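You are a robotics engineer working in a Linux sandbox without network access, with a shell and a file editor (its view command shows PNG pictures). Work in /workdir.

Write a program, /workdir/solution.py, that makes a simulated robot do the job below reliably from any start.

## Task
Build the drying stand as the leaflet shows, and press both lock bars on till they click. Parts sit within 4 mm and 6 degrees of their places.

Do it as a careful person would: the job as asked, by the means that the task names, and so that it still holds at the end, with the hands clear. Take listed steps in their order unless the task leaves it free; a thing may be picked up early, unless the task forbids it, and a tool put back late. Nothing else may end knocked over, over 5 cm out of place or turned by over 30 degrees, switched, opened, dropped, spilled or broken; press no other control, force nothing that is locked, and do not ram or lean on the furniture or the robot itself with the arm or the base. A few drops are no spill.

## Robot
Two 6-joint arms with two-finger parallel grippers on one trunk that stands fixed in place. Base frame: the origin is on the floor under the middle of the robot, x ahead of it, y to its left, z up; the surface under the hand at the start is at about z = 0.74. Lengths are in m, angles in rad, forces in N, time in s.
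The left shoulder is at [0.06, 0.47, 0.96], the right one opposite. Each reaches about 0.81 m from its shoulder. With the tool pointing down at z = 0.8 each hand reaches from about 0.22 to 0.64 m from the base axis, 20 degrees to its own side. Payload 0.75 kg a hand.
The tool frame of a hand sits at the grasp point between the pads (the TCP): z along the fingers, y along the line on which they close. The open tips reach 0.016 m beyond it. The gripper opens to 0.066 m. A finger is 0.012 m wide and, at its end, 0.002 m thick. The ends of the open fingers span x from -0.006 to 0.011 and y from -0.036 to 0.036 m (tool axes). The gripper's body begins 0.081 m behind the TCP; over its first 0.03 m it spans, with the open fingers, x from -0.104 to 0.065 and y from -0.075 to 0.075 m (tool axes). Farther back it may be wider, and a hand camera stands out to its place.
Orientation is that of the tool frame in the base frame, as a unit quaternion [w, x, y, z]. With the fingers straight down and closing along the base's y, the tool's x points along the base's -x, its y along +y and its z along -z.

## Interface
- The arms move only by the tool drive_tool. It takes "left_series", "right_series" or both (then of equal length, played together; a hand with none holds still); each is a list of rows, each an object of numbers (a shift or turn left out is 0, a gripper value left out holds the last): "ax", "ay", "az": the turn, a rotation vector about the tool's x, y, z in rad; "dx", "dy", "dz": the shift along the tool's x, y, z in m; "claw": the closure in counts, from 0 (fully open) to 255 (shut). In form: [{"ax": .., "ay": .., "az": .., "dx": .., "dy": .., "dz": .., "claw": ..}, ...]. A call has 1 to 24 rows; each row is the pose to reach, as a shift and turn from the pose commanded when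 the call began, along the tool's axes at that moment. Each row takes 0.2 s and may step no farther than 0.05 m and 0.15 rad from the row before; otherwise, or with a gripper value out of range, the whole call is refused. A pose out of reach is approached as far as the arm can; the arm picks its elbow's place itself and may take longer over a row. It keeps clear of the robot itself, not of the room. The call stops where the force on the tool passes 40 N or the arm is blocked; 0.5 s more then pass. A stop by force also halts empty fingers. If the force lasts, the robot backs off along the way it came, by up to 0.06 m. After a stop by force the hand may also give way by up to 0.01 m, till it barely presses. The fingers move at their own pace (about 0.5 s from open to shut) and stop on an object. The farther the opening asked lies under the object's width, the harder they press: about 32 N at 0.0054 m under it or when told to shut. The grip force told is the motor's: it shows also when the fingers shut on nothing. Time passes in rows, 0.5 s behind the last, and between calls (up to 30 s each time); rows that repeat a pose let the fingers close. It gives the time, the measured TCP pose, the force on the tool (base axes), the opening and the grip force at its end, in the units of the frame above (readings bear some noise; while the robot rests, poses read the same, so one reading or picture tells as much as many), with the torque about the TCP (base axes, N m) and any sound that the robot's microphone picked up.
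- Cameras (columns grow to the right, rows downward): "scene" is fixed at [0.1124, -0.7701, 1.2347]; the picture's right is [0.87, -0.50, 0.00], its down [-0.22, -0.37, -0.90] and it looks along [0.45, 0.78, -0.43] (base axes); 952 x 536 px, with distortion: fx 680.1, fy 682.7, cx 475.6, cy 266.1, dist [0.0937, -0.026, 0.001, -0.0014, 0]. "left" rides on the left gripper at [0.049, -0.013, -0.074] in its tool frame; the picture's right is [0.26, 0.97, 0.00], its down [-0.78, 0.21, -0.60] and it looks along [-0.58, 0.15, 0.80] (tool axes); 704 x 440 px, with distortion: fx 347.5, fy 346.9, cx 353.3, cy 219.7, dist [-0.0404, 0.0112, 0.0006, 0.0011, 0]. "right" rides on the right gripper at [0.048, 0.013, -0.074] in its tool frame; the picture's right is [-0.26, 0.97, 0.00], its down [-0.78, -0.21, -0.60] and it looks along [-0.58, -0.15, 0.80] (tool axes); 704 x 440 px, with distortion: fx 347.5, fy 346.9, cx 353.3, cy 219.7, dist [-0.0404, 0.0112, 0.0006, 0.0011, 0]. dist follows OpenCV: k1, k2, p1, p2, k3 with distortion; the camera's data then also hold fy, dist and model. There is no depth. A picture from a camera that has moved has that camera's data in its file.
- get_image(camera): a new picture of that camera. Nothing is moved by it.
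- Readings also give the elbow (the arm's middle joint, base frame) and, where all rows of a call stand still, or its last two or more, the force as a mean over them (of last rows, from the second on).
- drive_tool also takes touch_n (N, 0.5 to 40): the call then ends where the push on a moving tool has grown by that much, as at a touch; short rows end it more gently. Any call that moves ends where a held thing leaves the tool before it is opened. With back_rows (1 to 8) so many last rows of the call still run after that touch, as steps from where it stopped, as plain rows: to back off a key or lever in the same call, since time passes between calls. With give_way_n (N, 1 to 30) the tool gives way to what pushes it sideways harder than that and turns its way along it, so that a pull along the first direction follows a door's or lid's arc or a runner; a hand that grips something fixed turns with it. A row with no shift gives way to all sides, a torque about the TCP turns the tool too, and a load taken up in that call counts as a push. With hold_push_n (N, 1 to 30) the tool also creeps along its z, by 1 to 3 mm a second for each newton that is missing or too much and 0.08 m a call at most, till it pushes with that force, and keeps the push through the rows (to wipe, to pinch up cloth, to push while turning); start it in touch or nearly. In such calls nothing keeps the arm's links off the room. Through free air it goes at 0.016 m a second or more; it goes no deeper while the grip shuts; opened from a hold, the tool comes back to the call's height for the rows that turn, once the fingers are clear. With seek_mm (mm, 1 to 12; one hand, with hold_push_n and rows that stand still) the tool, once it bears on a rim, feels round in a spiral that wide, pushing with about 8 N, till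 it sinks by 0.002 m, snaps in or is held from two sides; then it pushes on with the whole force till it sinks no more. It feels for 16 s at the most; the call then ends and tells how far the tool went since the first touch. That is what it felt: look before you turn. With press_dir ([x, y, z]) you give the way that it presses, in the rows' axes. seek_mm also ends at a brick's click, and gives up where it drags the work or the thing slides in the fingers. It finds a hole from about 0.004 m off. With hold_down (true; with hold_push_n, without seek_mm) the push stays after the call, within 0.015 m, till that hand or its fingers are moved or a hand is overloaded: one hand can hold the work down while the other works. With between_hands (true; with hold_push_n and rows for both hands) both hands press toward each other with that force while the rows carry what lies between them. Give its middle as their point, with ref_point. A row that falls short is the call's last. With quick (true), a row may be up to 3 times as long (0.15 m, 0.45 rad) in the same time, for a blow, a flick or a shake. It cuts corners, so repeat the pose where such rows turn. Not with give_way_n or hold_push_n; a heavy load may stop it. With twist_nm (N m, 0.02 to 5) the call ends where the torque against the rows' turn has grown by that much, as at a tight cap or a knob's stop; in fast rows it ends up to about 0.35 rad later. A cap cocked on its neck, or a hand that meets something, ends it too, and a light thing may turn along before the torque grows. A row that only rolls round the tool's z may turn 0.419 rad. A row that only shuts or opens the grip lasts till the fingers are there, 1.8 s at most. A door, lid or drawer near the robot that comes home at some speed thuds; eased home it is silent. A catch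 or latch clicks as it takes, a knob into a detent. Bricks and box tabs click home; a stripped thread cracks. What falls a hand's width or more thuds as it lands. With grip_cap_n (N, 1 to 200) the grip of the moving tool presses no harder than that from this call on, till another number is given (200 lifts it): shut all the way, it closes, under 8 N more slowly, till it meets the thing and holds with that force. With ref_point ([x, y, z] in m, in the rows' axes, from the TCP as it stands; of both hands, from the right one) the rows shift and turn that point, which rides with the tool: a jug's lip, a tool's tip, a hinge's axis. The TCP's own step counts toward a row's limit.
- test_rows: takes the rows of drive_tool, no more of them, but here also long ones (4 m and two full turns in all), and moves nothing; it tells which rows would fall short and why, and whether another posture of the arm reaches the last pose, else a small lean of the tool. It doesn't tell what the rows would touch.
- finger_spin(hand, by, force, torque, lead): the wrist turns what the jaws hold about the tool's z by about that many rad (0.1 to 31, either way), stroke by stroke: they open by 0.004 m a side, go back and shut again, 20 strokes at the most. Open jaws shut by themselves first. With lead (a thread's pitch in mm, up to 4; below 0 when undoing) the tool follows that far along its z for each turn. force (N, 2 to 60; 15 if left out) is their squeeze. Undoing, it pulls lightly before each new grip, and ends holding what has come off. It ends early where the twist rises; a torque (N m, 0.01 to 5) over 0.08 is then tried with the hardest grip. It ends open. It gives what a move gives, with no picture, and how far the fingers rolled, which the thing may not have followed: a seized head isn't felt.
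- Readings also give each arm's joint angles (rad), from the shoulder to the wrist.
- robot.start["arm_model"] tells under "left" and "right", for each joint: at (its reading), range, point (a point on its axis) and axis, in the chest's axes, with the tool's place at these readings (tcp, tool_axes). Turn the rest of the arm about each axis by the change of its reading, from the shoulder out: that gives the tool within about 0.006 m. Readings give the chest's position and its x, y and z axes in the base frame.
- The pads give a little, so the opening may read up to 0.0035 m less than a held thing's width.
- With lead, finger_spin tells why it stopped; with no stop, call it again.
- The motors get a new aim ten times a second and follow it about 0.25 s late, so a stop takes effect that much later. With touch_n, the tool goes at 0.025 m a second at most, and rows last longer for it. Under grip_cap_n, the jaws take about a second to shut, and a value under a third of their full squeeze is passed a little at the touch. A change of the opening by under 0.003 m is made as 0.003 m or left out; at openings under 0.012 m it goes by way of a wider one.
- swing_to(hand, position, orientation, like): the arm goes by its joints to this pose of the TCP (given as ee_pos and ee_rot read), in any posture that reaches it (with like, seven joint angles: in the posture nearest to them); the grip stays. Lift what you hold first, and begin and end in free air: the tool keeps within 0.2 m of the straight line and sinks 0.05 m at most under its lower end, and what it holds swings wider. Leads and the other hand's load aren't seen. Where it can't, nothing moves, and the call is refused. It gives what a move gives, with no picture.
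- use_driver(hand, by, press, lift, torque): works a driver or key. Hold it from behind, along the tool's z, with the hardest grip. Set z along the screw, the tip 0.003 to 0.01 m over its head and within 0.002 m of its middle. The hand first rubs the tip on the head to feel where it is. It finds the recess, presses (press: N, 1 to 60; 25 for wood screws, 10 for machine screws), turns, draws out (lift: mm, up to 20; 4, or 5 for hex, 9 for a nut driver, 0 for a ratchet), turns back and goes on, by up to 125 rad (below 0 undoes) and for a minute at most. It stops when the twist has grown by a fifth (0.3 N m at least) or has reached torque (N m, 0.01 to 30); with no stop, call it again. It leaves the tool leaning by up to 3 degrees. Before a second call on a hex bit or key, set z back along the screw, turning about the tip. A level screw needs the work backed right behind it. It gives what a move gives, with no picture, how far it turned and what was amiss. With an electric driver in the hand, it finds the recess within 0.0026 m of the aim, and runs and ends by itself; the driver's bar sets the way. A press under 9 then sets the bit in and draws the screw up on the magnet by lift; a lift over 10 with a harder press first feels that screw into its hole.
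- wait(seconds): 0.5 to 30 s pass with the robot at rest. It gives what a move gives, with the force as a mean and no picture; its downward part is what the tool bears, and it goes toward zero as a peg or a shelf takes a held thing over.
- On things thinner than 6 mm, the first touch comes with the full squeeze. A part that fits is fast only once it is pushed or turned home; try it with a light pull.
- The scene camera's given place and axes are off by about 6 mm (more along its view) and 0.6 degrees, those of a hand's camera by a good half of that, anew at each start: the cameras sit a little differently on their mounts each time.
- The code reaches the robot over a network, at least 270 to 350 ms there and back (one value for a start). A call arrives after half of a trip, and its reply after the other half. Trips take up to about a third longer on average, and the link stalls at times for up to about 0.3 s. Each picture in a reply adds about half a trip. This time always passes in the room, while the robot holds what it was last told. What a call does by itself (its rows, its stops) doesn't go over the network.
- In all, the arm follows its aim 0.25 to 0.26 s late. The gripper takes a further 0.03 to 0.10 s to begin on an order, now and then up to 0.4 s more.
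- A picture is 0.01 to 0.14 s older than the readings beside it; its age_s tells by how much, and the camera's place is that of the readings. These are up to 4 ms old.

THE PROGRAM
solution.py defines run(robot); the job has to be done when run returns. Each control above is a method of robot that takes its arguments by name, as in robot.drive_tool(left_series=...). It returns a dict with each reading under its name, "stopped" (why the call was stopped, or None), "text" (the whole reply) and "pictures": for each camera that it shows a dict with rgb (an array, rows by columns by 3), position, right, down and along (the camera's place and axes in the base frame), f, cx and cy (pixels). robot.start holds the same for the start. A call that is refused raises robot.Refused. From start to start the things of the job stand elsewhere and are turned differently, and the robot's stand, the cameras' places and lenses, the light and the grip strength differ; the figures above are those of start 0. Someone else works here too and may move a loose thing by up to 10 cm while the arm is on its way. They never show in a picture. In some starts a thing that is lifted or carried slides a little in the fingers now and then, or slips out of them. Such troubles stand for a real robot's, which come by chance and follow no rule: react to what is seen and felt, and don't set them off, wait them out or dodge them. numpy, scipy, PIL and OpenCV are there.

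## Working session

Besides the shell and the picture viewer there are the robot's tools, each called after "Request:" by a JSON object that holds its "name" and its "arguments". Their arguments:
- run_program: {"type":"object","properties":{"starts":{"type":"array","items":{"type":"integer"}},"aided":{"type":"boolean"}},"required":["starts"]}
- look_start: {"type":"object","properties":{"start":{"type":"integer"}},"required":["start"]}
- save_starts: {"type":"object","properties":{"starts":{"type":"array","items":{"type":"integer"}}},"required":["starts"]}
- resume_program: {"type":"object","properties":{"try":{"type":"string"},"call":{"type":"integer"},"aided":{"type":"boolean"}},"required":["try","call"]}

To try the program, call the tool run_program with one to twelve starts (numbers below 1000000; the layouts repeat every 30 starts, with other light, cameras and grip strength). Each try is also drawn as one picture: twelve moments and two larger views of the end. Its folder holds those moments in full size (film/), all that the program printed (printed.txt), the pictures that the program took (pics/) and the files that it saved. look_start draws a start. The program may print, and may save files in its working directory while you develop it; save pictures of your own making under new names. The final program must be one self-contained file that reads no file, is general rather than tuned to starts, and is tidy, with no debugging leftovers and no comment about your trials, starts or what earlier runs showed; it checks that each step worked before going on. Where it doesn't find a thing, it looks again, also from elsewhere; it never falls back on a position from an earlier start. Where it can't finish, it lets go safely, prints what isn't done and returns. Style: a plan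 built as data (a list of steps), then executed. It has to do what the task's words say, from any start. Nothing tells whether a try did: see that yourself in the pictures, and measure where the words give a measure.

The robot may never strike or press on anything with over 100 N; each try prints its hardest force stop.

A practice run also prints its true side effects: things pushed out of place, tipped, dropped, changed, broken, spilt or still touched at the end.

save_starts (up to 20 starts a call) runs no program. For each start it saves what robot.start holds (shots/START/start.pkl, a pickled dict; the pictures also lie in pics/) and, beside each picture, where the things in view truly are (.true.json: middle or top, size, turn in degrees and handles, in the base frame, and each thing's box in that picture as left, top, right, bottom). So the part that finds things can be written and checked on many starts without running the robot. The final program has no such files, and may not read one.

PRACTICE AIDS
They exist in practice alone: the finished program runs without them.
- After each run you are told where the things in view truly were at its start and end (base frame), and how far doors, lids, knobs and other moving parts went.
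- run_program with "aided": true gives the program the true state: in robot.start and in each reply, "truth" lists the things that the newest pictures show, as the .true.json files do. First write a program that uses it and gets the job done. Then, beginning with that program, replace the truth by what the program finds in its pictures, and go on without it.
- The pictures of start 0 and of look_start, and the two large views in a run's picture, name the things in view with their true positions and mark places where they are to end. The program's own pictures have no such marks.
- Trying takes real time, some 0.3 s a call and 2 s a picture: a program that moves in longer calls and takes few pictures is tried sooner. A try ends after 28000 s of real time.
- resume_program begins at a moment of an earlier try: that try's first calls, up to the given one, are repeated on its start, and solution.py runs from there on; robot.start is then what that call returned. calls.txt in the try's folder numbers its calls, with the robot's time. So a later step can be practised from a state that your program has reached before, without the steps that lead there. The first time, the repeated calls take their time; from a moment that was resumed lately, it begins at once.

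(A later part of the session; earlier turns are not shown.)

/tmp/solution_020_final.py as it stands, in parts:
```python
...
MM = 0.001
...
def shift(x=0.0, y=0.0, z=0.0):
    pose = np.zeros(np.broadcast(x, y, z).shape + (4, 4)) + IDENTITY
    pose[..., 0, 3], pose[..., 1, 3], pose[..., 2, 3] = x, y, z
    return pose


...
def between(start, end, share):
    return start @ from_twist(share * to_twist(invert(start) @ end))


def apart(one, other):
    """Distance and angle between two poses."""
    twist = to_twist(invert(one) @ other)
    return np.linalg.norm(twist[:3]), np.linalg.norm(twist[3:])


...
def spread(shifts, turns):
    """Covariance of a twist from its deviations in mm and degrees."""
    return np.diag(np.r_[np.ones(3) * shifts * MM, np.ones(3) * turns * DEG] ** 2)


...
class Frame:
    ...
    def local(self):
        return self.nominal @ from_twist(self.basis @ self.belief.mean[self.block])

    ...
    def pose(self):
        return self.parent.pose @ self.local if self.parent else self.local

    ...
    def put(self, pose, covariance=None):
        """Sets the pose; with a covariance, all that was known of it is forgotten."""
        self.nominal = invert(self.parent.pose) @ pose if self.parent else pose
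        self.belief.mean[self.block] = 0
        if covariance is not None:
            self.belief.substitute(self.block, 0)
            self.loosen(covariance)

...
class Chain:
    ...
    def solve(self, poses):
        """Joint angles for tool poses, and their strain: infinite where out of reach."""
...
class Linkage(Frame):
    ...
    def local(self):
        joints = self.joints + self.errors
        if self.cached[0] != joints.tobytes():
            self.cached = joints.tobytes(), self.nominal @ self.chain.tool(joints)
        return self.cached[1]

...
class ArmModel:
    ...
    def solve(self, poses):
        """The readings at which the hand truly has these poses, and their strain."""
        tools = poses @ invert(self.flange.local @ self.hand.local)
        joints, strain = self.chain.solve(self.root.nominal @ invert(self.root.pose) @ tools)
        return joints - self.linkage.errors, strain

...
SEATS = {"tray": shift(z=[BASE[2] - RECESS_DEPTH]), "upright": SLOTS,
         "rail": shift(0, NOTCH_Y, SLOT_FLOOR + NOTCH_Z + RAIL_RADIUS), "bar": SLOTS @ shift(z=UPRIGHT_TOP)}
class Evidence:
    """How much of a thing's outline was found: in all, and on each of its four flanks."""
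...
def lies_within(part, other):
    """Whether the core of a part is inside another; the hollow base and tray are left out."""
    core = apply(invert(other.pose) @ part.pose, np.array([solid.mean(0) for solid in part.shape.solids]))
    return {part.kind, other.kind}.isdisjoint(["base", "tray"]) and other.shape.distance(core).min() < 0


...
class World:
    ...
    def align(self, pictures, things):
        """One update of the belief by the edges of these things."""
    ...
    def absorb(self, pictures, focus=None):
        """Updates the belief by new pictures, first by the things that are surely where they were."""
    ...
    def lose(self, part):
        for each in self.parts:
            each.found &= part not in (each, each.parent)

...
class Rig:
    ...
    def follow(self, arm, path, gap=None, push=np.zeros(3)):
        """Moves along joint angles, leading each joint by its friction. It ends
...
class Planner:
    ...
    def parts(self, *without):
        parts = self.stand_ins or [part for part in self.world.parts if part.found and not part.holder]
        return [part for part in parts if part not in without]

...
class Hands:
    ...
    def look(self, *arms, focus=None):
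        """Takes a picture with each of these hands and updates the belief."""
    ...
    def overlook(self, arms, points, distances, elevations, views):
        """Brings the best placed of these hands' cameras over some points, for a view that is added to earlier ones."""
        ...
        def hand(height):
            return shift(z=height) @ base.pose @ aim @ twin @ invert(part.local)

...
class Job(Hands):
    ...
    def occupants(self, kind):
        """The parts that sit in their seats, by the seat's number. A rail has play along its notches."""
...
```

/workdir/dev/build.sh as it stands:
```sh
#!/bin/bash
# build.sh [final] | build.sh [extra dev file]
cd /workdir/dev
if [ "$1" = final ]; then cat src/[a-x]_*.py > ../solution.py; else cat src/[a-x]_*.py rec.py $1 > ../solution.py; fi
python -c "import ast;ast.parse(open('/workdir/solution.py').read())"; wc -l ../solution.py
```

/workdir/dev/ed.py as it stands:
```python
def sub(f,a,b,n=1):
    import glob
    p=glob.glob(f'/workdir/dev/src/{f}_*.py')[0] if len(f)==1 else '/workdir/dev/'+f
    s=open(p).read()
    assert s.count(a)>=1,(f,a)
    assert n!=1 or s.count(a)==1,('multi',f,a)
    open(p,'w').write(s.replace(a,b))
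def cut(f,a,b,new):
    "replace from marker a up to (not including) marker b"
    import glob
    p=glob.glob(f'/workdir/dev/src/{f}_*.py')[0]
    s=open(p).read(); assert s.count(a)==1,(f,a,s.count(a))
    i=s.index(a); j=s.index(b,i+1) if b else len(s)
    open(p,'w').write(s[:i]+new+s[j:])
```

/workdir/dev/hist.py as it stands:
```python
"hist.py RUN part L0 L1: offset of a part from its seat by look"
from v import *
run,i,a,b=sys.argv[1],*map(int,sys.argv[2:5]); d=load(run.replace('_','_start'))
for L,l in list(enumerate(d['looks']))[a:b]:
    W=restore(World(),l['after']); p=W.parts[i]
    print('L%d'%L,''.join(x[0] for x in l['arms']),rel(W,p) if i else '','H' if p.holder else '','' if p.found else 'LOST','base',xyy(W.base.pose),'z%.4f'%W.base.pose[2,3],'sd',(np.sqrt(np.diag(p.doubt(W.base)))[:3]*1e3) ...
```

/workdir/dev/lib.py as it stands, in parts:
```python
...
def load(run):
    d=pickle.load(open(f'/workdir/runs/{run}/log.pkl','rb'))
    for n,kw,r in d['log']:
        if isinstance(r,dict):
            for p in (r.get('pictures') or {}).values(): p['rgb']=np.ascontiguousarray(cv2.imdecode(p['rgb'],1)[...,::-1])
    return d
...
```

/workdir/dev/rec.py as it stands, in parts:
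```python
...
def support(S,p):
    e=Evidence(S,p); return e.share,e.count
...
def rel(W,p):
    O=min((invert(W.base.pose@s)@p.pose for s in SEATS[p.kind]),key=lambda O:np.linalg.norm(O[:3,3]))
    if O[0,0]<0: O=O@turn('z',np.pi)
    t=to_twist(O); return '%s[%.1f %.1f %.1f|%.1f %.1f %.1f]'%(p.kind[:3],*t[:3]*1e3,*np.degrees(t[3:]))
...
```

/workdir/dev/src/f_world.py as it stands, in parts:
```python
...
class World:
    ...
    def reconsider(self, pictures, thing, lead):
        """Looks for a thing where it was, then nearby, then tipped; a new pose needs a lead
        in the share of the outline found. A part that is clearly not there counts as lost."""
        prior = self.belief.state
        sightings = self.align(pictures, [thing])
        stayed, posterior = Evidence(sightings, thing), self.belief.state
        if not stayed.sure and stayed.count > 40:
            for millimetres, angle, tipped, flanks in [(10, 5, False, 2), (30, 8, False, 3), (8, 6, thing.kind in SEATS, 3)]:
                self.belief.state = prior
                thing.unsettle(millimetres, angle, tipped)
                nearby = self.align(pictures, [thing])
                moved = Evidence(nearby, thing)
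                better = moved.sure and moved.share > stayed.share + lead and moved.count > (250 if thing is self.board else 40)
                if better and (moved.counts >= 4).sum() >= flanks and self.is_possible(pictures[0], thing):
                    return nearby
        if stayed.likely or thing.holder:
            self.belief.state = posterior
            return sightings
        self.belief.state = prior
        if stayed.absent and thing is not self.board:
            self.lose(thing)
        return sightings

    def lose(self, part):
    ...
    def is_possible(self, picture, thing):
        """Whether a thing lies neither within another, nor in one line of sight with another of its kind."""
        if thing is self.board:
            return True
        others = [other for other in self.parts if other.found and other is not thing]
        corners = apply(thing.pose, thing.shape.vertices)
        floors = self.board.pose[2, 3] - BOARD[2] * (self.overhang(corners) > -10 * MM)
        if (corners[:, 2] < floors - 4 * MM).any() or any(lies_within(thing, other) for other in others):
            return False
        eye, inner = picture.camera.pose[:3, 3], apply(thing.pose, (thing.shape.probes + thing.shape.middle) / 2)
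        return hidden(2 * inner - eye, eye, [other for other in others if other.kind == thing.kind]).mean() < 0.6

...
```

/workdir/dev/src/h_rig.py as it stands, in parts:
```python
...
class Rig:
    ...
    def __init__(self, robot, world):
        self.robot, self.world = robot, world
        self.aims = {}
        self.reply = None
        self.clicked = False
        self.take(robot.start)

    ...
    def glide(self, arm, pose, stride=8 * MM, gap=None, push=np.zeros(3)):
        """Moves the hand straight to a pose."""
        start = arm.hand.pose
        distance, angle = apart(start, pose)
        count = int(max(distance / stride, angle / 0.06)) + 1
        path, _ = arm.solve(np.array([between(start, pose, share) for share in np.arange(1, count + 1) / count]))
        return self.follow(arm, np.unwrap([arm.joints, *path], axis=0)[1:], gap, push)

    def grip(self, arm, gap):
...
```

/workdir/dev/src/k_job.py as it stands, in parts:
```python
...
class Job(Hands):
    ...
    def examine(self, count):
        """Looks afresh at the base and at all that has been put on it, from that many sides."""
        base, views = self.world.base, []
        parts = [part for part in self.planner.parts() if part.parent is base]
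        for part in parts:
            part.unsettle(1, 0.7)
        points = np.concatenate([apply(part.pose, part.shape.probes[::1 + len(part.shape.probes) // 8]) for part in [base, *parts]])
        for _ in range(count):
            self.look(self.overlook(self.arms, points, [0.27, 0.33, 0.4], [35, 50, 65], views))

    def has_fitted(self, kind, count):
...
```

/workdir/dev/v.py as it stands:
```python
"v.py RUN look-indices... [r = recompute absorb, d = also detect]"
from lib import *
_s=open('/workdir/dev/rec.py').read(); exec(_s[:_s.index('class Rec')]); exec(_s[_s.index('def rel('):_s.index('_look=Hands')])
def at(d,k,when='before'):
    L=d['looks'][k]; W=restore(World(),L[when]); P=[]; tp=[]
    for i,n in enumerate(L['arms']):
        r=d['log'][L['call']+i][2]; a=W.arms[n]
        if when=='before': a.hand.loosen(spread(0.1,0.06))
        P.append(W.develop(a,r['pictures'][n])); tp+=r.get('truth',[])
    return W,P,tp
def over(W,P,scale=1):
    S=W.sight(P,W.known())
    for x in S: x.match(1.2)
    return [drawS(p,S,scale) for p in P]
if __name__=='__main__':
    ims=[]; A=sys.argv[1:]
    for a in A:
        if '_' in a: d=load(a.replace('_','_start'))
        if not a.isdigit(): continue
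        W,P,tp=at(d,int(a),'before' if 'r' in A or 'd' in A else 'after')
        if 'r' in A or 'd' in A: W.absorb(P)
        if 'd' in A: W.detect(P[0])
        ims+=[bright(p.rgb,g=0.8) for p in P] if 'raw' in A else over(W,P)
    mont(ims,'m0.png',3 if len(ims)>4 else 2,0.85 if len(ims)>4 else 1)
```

View /workdir/dev/m0.png

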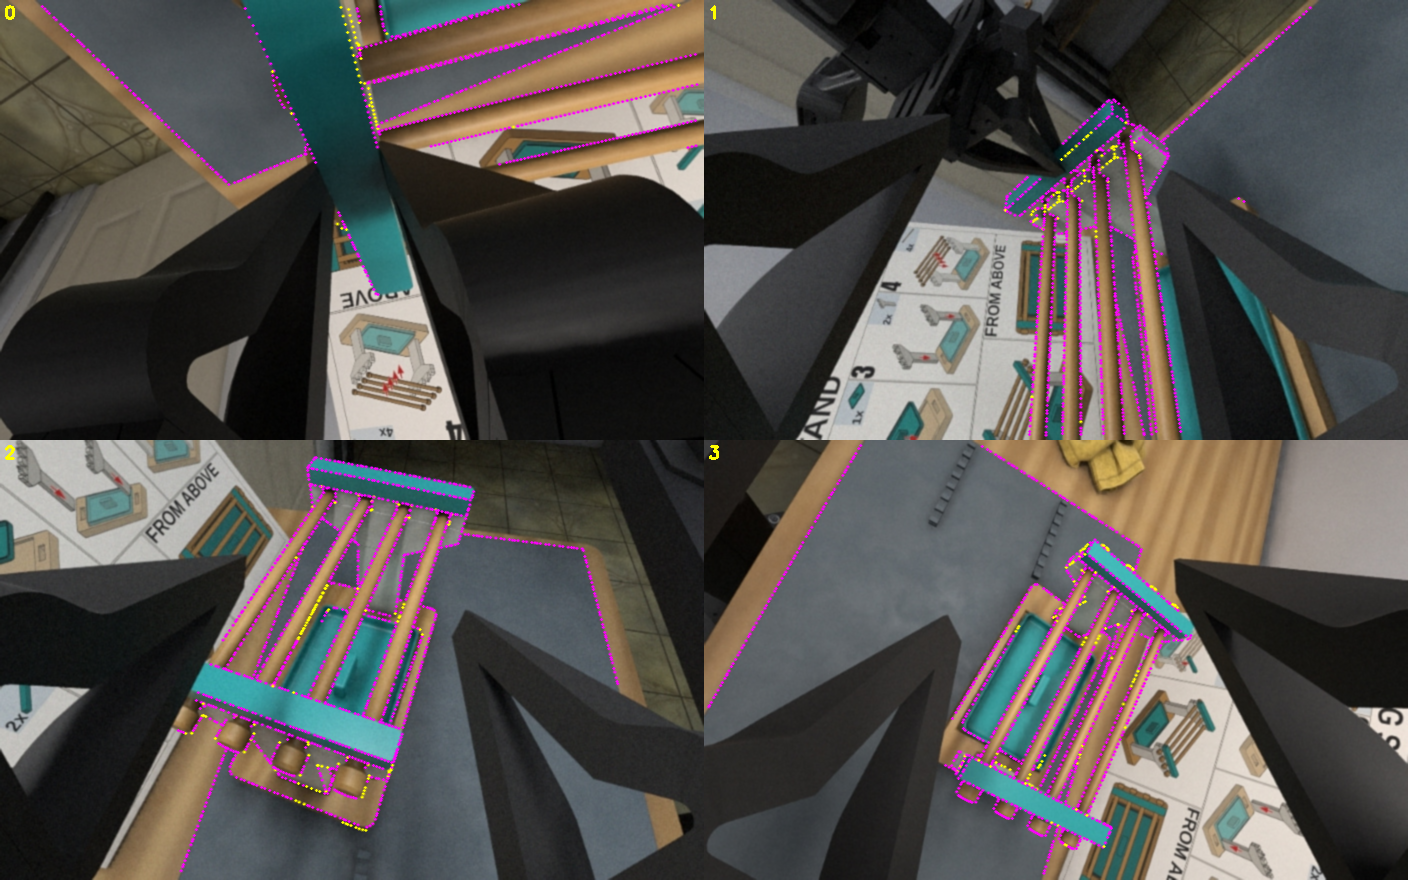

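```bash
cd /workdir/dev; cat > /tmp/e.py <<'E'
from ed import *
sub('f','''        stayed, posterior = Evidence(sightings, thing), self.belief.state
        if not stayed.sure and stayed.count > 40:''','''        stayed, posterior = Evidence(sightings, thing), self.belief.state
        enough = 250 if thing is self.board else 100 if thing.parent is self.base else 40
        if not stayed.sure and stayed.count > 40:''')
sub('f','moved.count > (250 if thing is self.board else 40)','moved.count > enough')
sub('f','''        if stayed.absent and thing is not self.board:
            self.lose(thing)
        return sightings
''','''        if stayed.absent and stayed.count > enough and thing is not self.board:
            self.lose(thing)
        return sightings

    def try_seat(self, pictures, part, share):
        """Takes a part to be in the nearest seat after all, if more than this share of its outline shows there."""
        prior, nominal = self.belief.state, part.nominal
        part.put(min(self.base.pose @ SEATS[part.kind], key=lambda seat: apart(seat, part.pose)[0]), spread(0.7, 0.5))
        verdict = Evidence(self.align(pictures, [part]), part)
        if not (verdict.sure and verdict.count > 100 and verdict.share > share):
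            self.belief.state, part.nominal = prior, nominal
''')
sub('f','''        if (corners[:, 2] < floors - 4 * MM).any() or any(lies_within(thing, other) for other in others):
            return False
''','''        sunk = thing.parent is self.base and thing.local[2, 3] < SEATS[thing.kind][0, 2, 3] - 2.5 * MM
        if sunk or (corners[:, 2] < floors - 4 * MM).any() or any(lies_within(thing, other) for other in others):
            return False
''')
sub('k','''            self.look(self.overlook(self.arms, points, [0.27, 0.33, 0.4], [35, 50, 65], views))
''','''            pictures, sightings = self.look(self.overlook(self.arms, points, [0.27, 0.33, 0.4], [35, 50, 65], views))
            for part in parts:
                if part.found and part not in self.occupants(part.kind).values():
                    self.world.try_seat(pictures, part, Evidence(sightings, part).share)
''')
sub('h','''        self.aims = {}
''','''        self.aims = {}
        self.leads = {arm: np.zeros(3) for arm in world.arms.values()}
''')
sub('h','''        """Moves the hand straight to a pose."""
        start = arm.hand.pose
        distance, angle = apart(start, pose)
        count = int(max(distance / stride, angle / 0.06)) + 1
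        path, _ = arm.solve(np.array([between(start, pose, share) for share in np.arange(1, count + 1) / count]))
        return self.follow(arm, np.unwrap([arm.joints, *path], axis=0)[1:], gap, push)
''','''        """Moves the hand straight to a pose, aiming beyond it by what the arm has lately fallen short."""
        start, aim = arm.hand.pose, shift(*self.leads[arm]) @ pose
        distance, angle = apart(start, aim)
        count = int(max(distance / stride, angle / 0.06)) + 1
        path, _ = arm.solve(np.array([between(start, aim, share) for share in np.arange(1, count + 1) / count]))
        stop = self.follow(arm, np.unwrap([arm.joints, *path], axis=0)[1:], gap, push)
        miss = (pose - arm.hand.pose)[:3, 3]
        if not push.any() and np.linalg.norm(miss) < 4 * MM:
            self.leads[arm] = 0.95 * self.leads[arm] + 0.25 * miss
        return stop
''')
E
PYTHONPATH=. python /tmp/e.py; ./build.sh; cat lib.py | head -30
cat > /tmp/t.py <<'E'
from v import *
for run,L,i in [('020_138',68,1),('020_133',51,None),('020_133',63,None)]:
    d=load(run.replace('_','_start'))
    W,P,_=at(d,L,'before'); W.absorb(P)
    print(run,L,[rel(W,p)+('' if p.found else 'LOST') for p in W.parts if p.parent is W.base])
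d=load('020_start138')
for L in (71,72):
    W,P,_=at(d,L,'before'); S=W.absorb(P); p=W.parts[1]; print(rel(W,p),support(S,p)); W.try_seat(P,p,support(S,p)[0]); print(rel(W,p))
E
PYTHONPATH=. python /tmp/t.py
```

```text
2459 ../solution.py
import glob, os, sys, pickle, json, time
os.environ.setdefault('OPENBLAS_NUM_THREADS','1')
for _f in sorted(glob.glob(os.path.dirname(os.path.abspath(__file__))+'/src/[a-x]_*.py')): exec(compile(open(_f).read(),_f,'exec'))
from mont import mont
np.set_printoptions(suppress=True,linewidth=200,precision=4)
def camT(p):
    u,s,vt=np.linalg.svd(np.array([p['right'],p['down'],p['along']]).T); T=shift(*p['position']); T[:3,:3]=u@vt; return T
KIND={'bamboo stand base':'base','drip tray':'tray','stand upright':'upright','bamboo rail':'rail','lock bar':'bar','stand parts board':'board'}
def true_poses(th):
    out={}
    for t in th:
        k=KIND.get(t['name'])
        if not k: continue
        T=shift(*t['centre'])@turn('z',t['yaw']*DEG)
        if k=='upright': T=shift(*t['centre'])@turn('y',np.pi/2)@shift(z=-0.0815)
        elif k=='board': T=shift(*t['centre'][:2],0.746)
        elif k!='rail': T=T@shift(z=-t['size'][2]/2)
        out[(k,tuple(t['centre']))]=(k,T)
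    return list(out.values())
def drawS(pic,S,scale=1):
    im=cv2.resize(np.clip(pic.rgb,0,255).astype(np.uint8),None,fx=scale,fy=scale,interpolation=cv2.INTER_CUBIC)
    for s in S:
        if s.picture is not pic or not len(s): continue
        u,n,_=s.lay_out(); f=getattr(s,'found',np.zeros(len(u)))
        for a,b in zip((u+0.5)*scale-0.5,f):
            if abs(a).max()<5000: cv2.circle(im,(int(a[0]*8),int(a[1]*8)),7,(255,0,255) if b>0.5 else (255,255,0),-1,cv2.LINE_AA,3)
    return im
def wire(im,pic,frames,scale=1,col=(0,255,0)):
    for f in frames:
        u,z=pic.project(apply(f.pose,f.shape.probes))Traceback (most recent call last):
  File "/tmp/t.py", line 1, in <module>
    from v import *
  File "/workdir/dev/v.py", line 2, in <module>
    from lib import *
  File "/workdir/dev/lib.py", line 3, in <module>
    for _f in sorted(glob.glob(os.path.dirname(os.path.abspath(__file__))+'/src/[a-x]_*.py')): exec(compile(open(_f).read(),_f,'exec'))
                                                                                               ~~~~^^^^^^^^^^^^^^^^^^^^^^^^^^^^^^^^^^^^
  File "/workdir/dev/src/a_geom.py", line 11, in <module>
    import cv2
ModuleNotFoundError: No module named 'cv2'
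```

```bash
cd /workdir/dev; python - <<'E'
from ed import *
sub('f','if stayed.absent and stayed.count > enough and thing','if stayed.absent and thing')
E
./build.sh; python - < /tmp/t.py
```

```text
2459 ../solution.py
020_138 68 ['tra[0.6 -0.5 -0.3|-0.0 -0.0 0.3]', 'upr[-0.0 0.1 -0.4|0.1 0.0 -0.3]', 'upr[-0.1 0.2 -0.4|0.2 0.0 -0.1]', 'bar[0.3 -0.2 -0.2|0.2 -1.0 -0.3]', 'rai[0.3 -0.2 -0.0|0.4 -0.1 -0.0]', 'rai[-0.2 0.2 -0.1|0.0 -0.2 0.1]', 'rai[1.0 -0.0 -0.0|-0.1 -0.2 0.0]', 'rai[0.4 -0.0 -0.3|0.2 -0.2 0.2]']
020_133 51 ['tra[-0.3 -0.1 -0.6|-0.0 0.1 -0.0]', 'upr[-0.3 0.4 -0.6|-0.2 0.4 -0.0]', 'upr[0.3 0.0 -1.1|-0.3 0.1 -0.3]', 'rai[-0.8 0.9 -0.4|-0.4 0.1 -0.0]']
020_133 63 ['tra[0.5 0.1 -1.4|-0.2 0.2 -0.2]', 'upr[0.5 0.1 -0.8|-0.1 0.1 -0.1]', 'upr[1.1 -0.3 -1.3|-0.2 0.2 -0.2]', 'rai[-1.4 0.3 -0.4|-0.4 -0.2 0.1]', 'rai[-3.1 -1.9 -1.9|-0.4 -2.0 -0.3]']
tra[-0.7 2.1 -9.5|6.8 6.9 -3.1] (np.float64(0.7632081835923441), np.float64(41.0))
tra[-0.7 2.1 -9.5|6.8 6.9 -3.1]
tra[-1.3 2.0 -8.9|5.6 5.2 -1.3] (np.float64(0.7332839869702823), np.float64(49.0))
tra[-1.3 2.0 -8.9|5.6 5.2 -1.3]
```

```bash
cd /workdir/dev; python - <<'E'
from ed import *
sub('f','verdict.sure and verdict.count > 100 and','verdict.sure and verdict.count > 40 and')
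E
cat >> /tmp/t.py <<'E'
    print([ (p.kind,support(W.align(P,[p]),p)) for p in W.parts])
E
./build.sh; python - < /tmp/t.py | tail -6 | sed 's/np.float64//g' | cut -c1-600; python hist.py 020_133 7 58 70;  python hist.py 020_133 8 58 70
```

```text
2459 ../solution.py
tra[-0.7 2.1 -9.5|6.8 6.9 -3.1] ((0.7632081835923441), (41.0))
tra[0.4 0.1 -0.2|0.0 -0.2 0.1]
[('base', ((0.713632506467302), (165.0))), ('tray', ((0.8825627022069749), (66.0))), ('upright', ((0.6111966741060259), (60.0))), ('upright', ((0.706063029055683), (95.0))), ('bar', ((0.8095408364797988), (168.0))), ('bar', ((0.8840306055724119), (139.0))), ('rail', ((0.7937330004696954), (141.0))), ('rail', ((0.7281786717794646), (137.0))), ('rail', ((0.824247007759308), (138.0))), ('rail', ((0.7518392098796), (116.0)))]
tra[-1.3 2.0 -8.9|5.6 5.2 -1.3] ((0.7332839869702823), (49.0))
tra[0.2 0.6 -0.1|-0.1 0.1 0.2]
[('base', ((0.8260589437847599), (115.0))), ('tray', ((0.8561271731737405), (100.0))), ('upright', ((0.5276923103772451), (68.0))), ('upright', ((0.5639143644259665), (19.0))), ('bar', ((0.8469464190611309), (113.0))), ('bar', ((0.8668018043515069), (103.0))), ('rail', ((0.8131812838043752), (135.0))), ('rail', ((0.7098672076199742), (130.0))), ('rail', ((0.7695735204965962), (133.0))), ('rail', ((0.731439803971327), (120.0)))]
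L58 lr rai[14.2 85.7 -144.2|-0.1 0.1 -13.9]   base (0.451 0.093 15) z0.7467 sd [0.3 0.2 0.2]
L59 lr rai[14.2 85.7 -144.2|-0.1 0.1 -14.0]   base (0.451 0.093 15) z0.7467 sd [0.4 0.2 0.2]
L60 l rai[14.4 85.6 -144.2|-0.1 0.1 -14.0]   base (0.451 0.093 15) z0.7467 sd [0.3 0.2 0.2]
L61 l rai[14.6 85.5 -144.2|-0.1 0.1 -14.0]   base (0.450 0.093 15) z0.7467 sd [0.3 0.1 0.2]
L62 l rai[14.6 85.7 -144.2|-0.1 0.1 -14.0]   base (0.450 0.093 15) z0.7467 sd [0.5 0.3 0.2]
L63 l rai[14.7 85.6 -144.2|-0.1 0.1 -14.0]   base (0.450 0.093 15) z0.7467 sd [0.4 0.2 0.2]
L64 l rai[14.7 85.7 -144.3|-0.1 0.1 -14.0]   base (0.450 0.093 15) z0.7467 sd [0.3 0.2 0.2]
L65 r rai[14.7 85.7 -144.3|-0.1 0.1 -14.0]   base (0.450 0.093 15) z0.7467 sd [0.3 0.1 0.2]
L66 l rai[14.6 85.7 -144.3|-0.1 0.1 -14.0]   base (0.450 0.093 15) z0.7467 sd [0.3 0.1 0.2]
L67 l rai[14.6 85.7 -144.2|-0.1 0.1 -14.0]   base (0.450 0.093 15) z0.7467 sd [0.3 0.1 0.2]
L68 l rai[14.6 85.7 -144.1|-0.0 0.1 -14.0]   base (0.450 0.093 15) z0.7467 sd [0.3 0.1 0.2]
L69 lr rai[14.7 85.7 -144.1|-0.0 0.1 -14.0]   base (0.450 0.093 15) z0.7467 sd [0.2 0.1 0.2]
L58 lr rai[-1.5 0.7 -0.6|-0.4 0.1 -0.1]   base (0.451 0.093 15) z0.7467 sd [0.3 0.2 0.2]
L59 lr rai[-1.5 0.6 -0.5|-0.4 0.1 -0.1]   base (0.451 0.093 15) z0.7467 sd [0.3 0.2 0.2]
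L60 l rai[-1.5 0.6 -0.5|-0.4 0.1 -0.1]   base (0.451 0.093 15) z0.7467 sd [0.3 0.2 0.2]
L61 l rai[-1.5 0.6 -0.4|-0.4 0.1 -0.1]   base (0.450 0.093 15) z0.7467 sd [0.3 0.2 0.2]
L62 l rai[-1.5 0.4 -0.3|-0.4 -0.1 0.1]   base (0.450 0.093 15) z0.7467 sd [0.5 0.4 0.5]
L63 l rai[-1.4 0.3 -0.4|-0.4 -0.2 0.1]   base (0.450 0.093 15) z0.7467 sd [0.4 0.3 0.4]
L64 l rai[-1.5 0.1 -0.4|-0.4 -0.3 0.2]   base (0.450 0.093 15) z0.7467 sd [0.5 0.4 0.6]
L65 r rai[-1.7 0.5 0.0|-0.4 -0.0 0.0]   base (0.450 0.093 15) z0.7467 sd [0.4 0.3 0.4]
L66 l rai[-1.9 0.6 -0.0|-0.4 -0.1 0.0]   base (0.450 0.093 15) z0.7467 sd [0.3 0.3 0.3]
L67 l rai[-1.9 0.5 0.0|-0.4 -0.1 0.0]   base (0.450 0.093 15) z0.7467 sd [0.3 0.3 0.3]
L68 l rai[-1.9 0.3 0.0|-0.3 -0.1 0.0]   base (0.450 0.093 15) z0.7467 sd [0.3 0.2 0.3]
L69 lr rai[-1.8 0.4 -0.2|-0.4 -0.0 -0.0]   base (0.450 0.093 15) z0.7467 sd [0.3 0.2 0.3]
```

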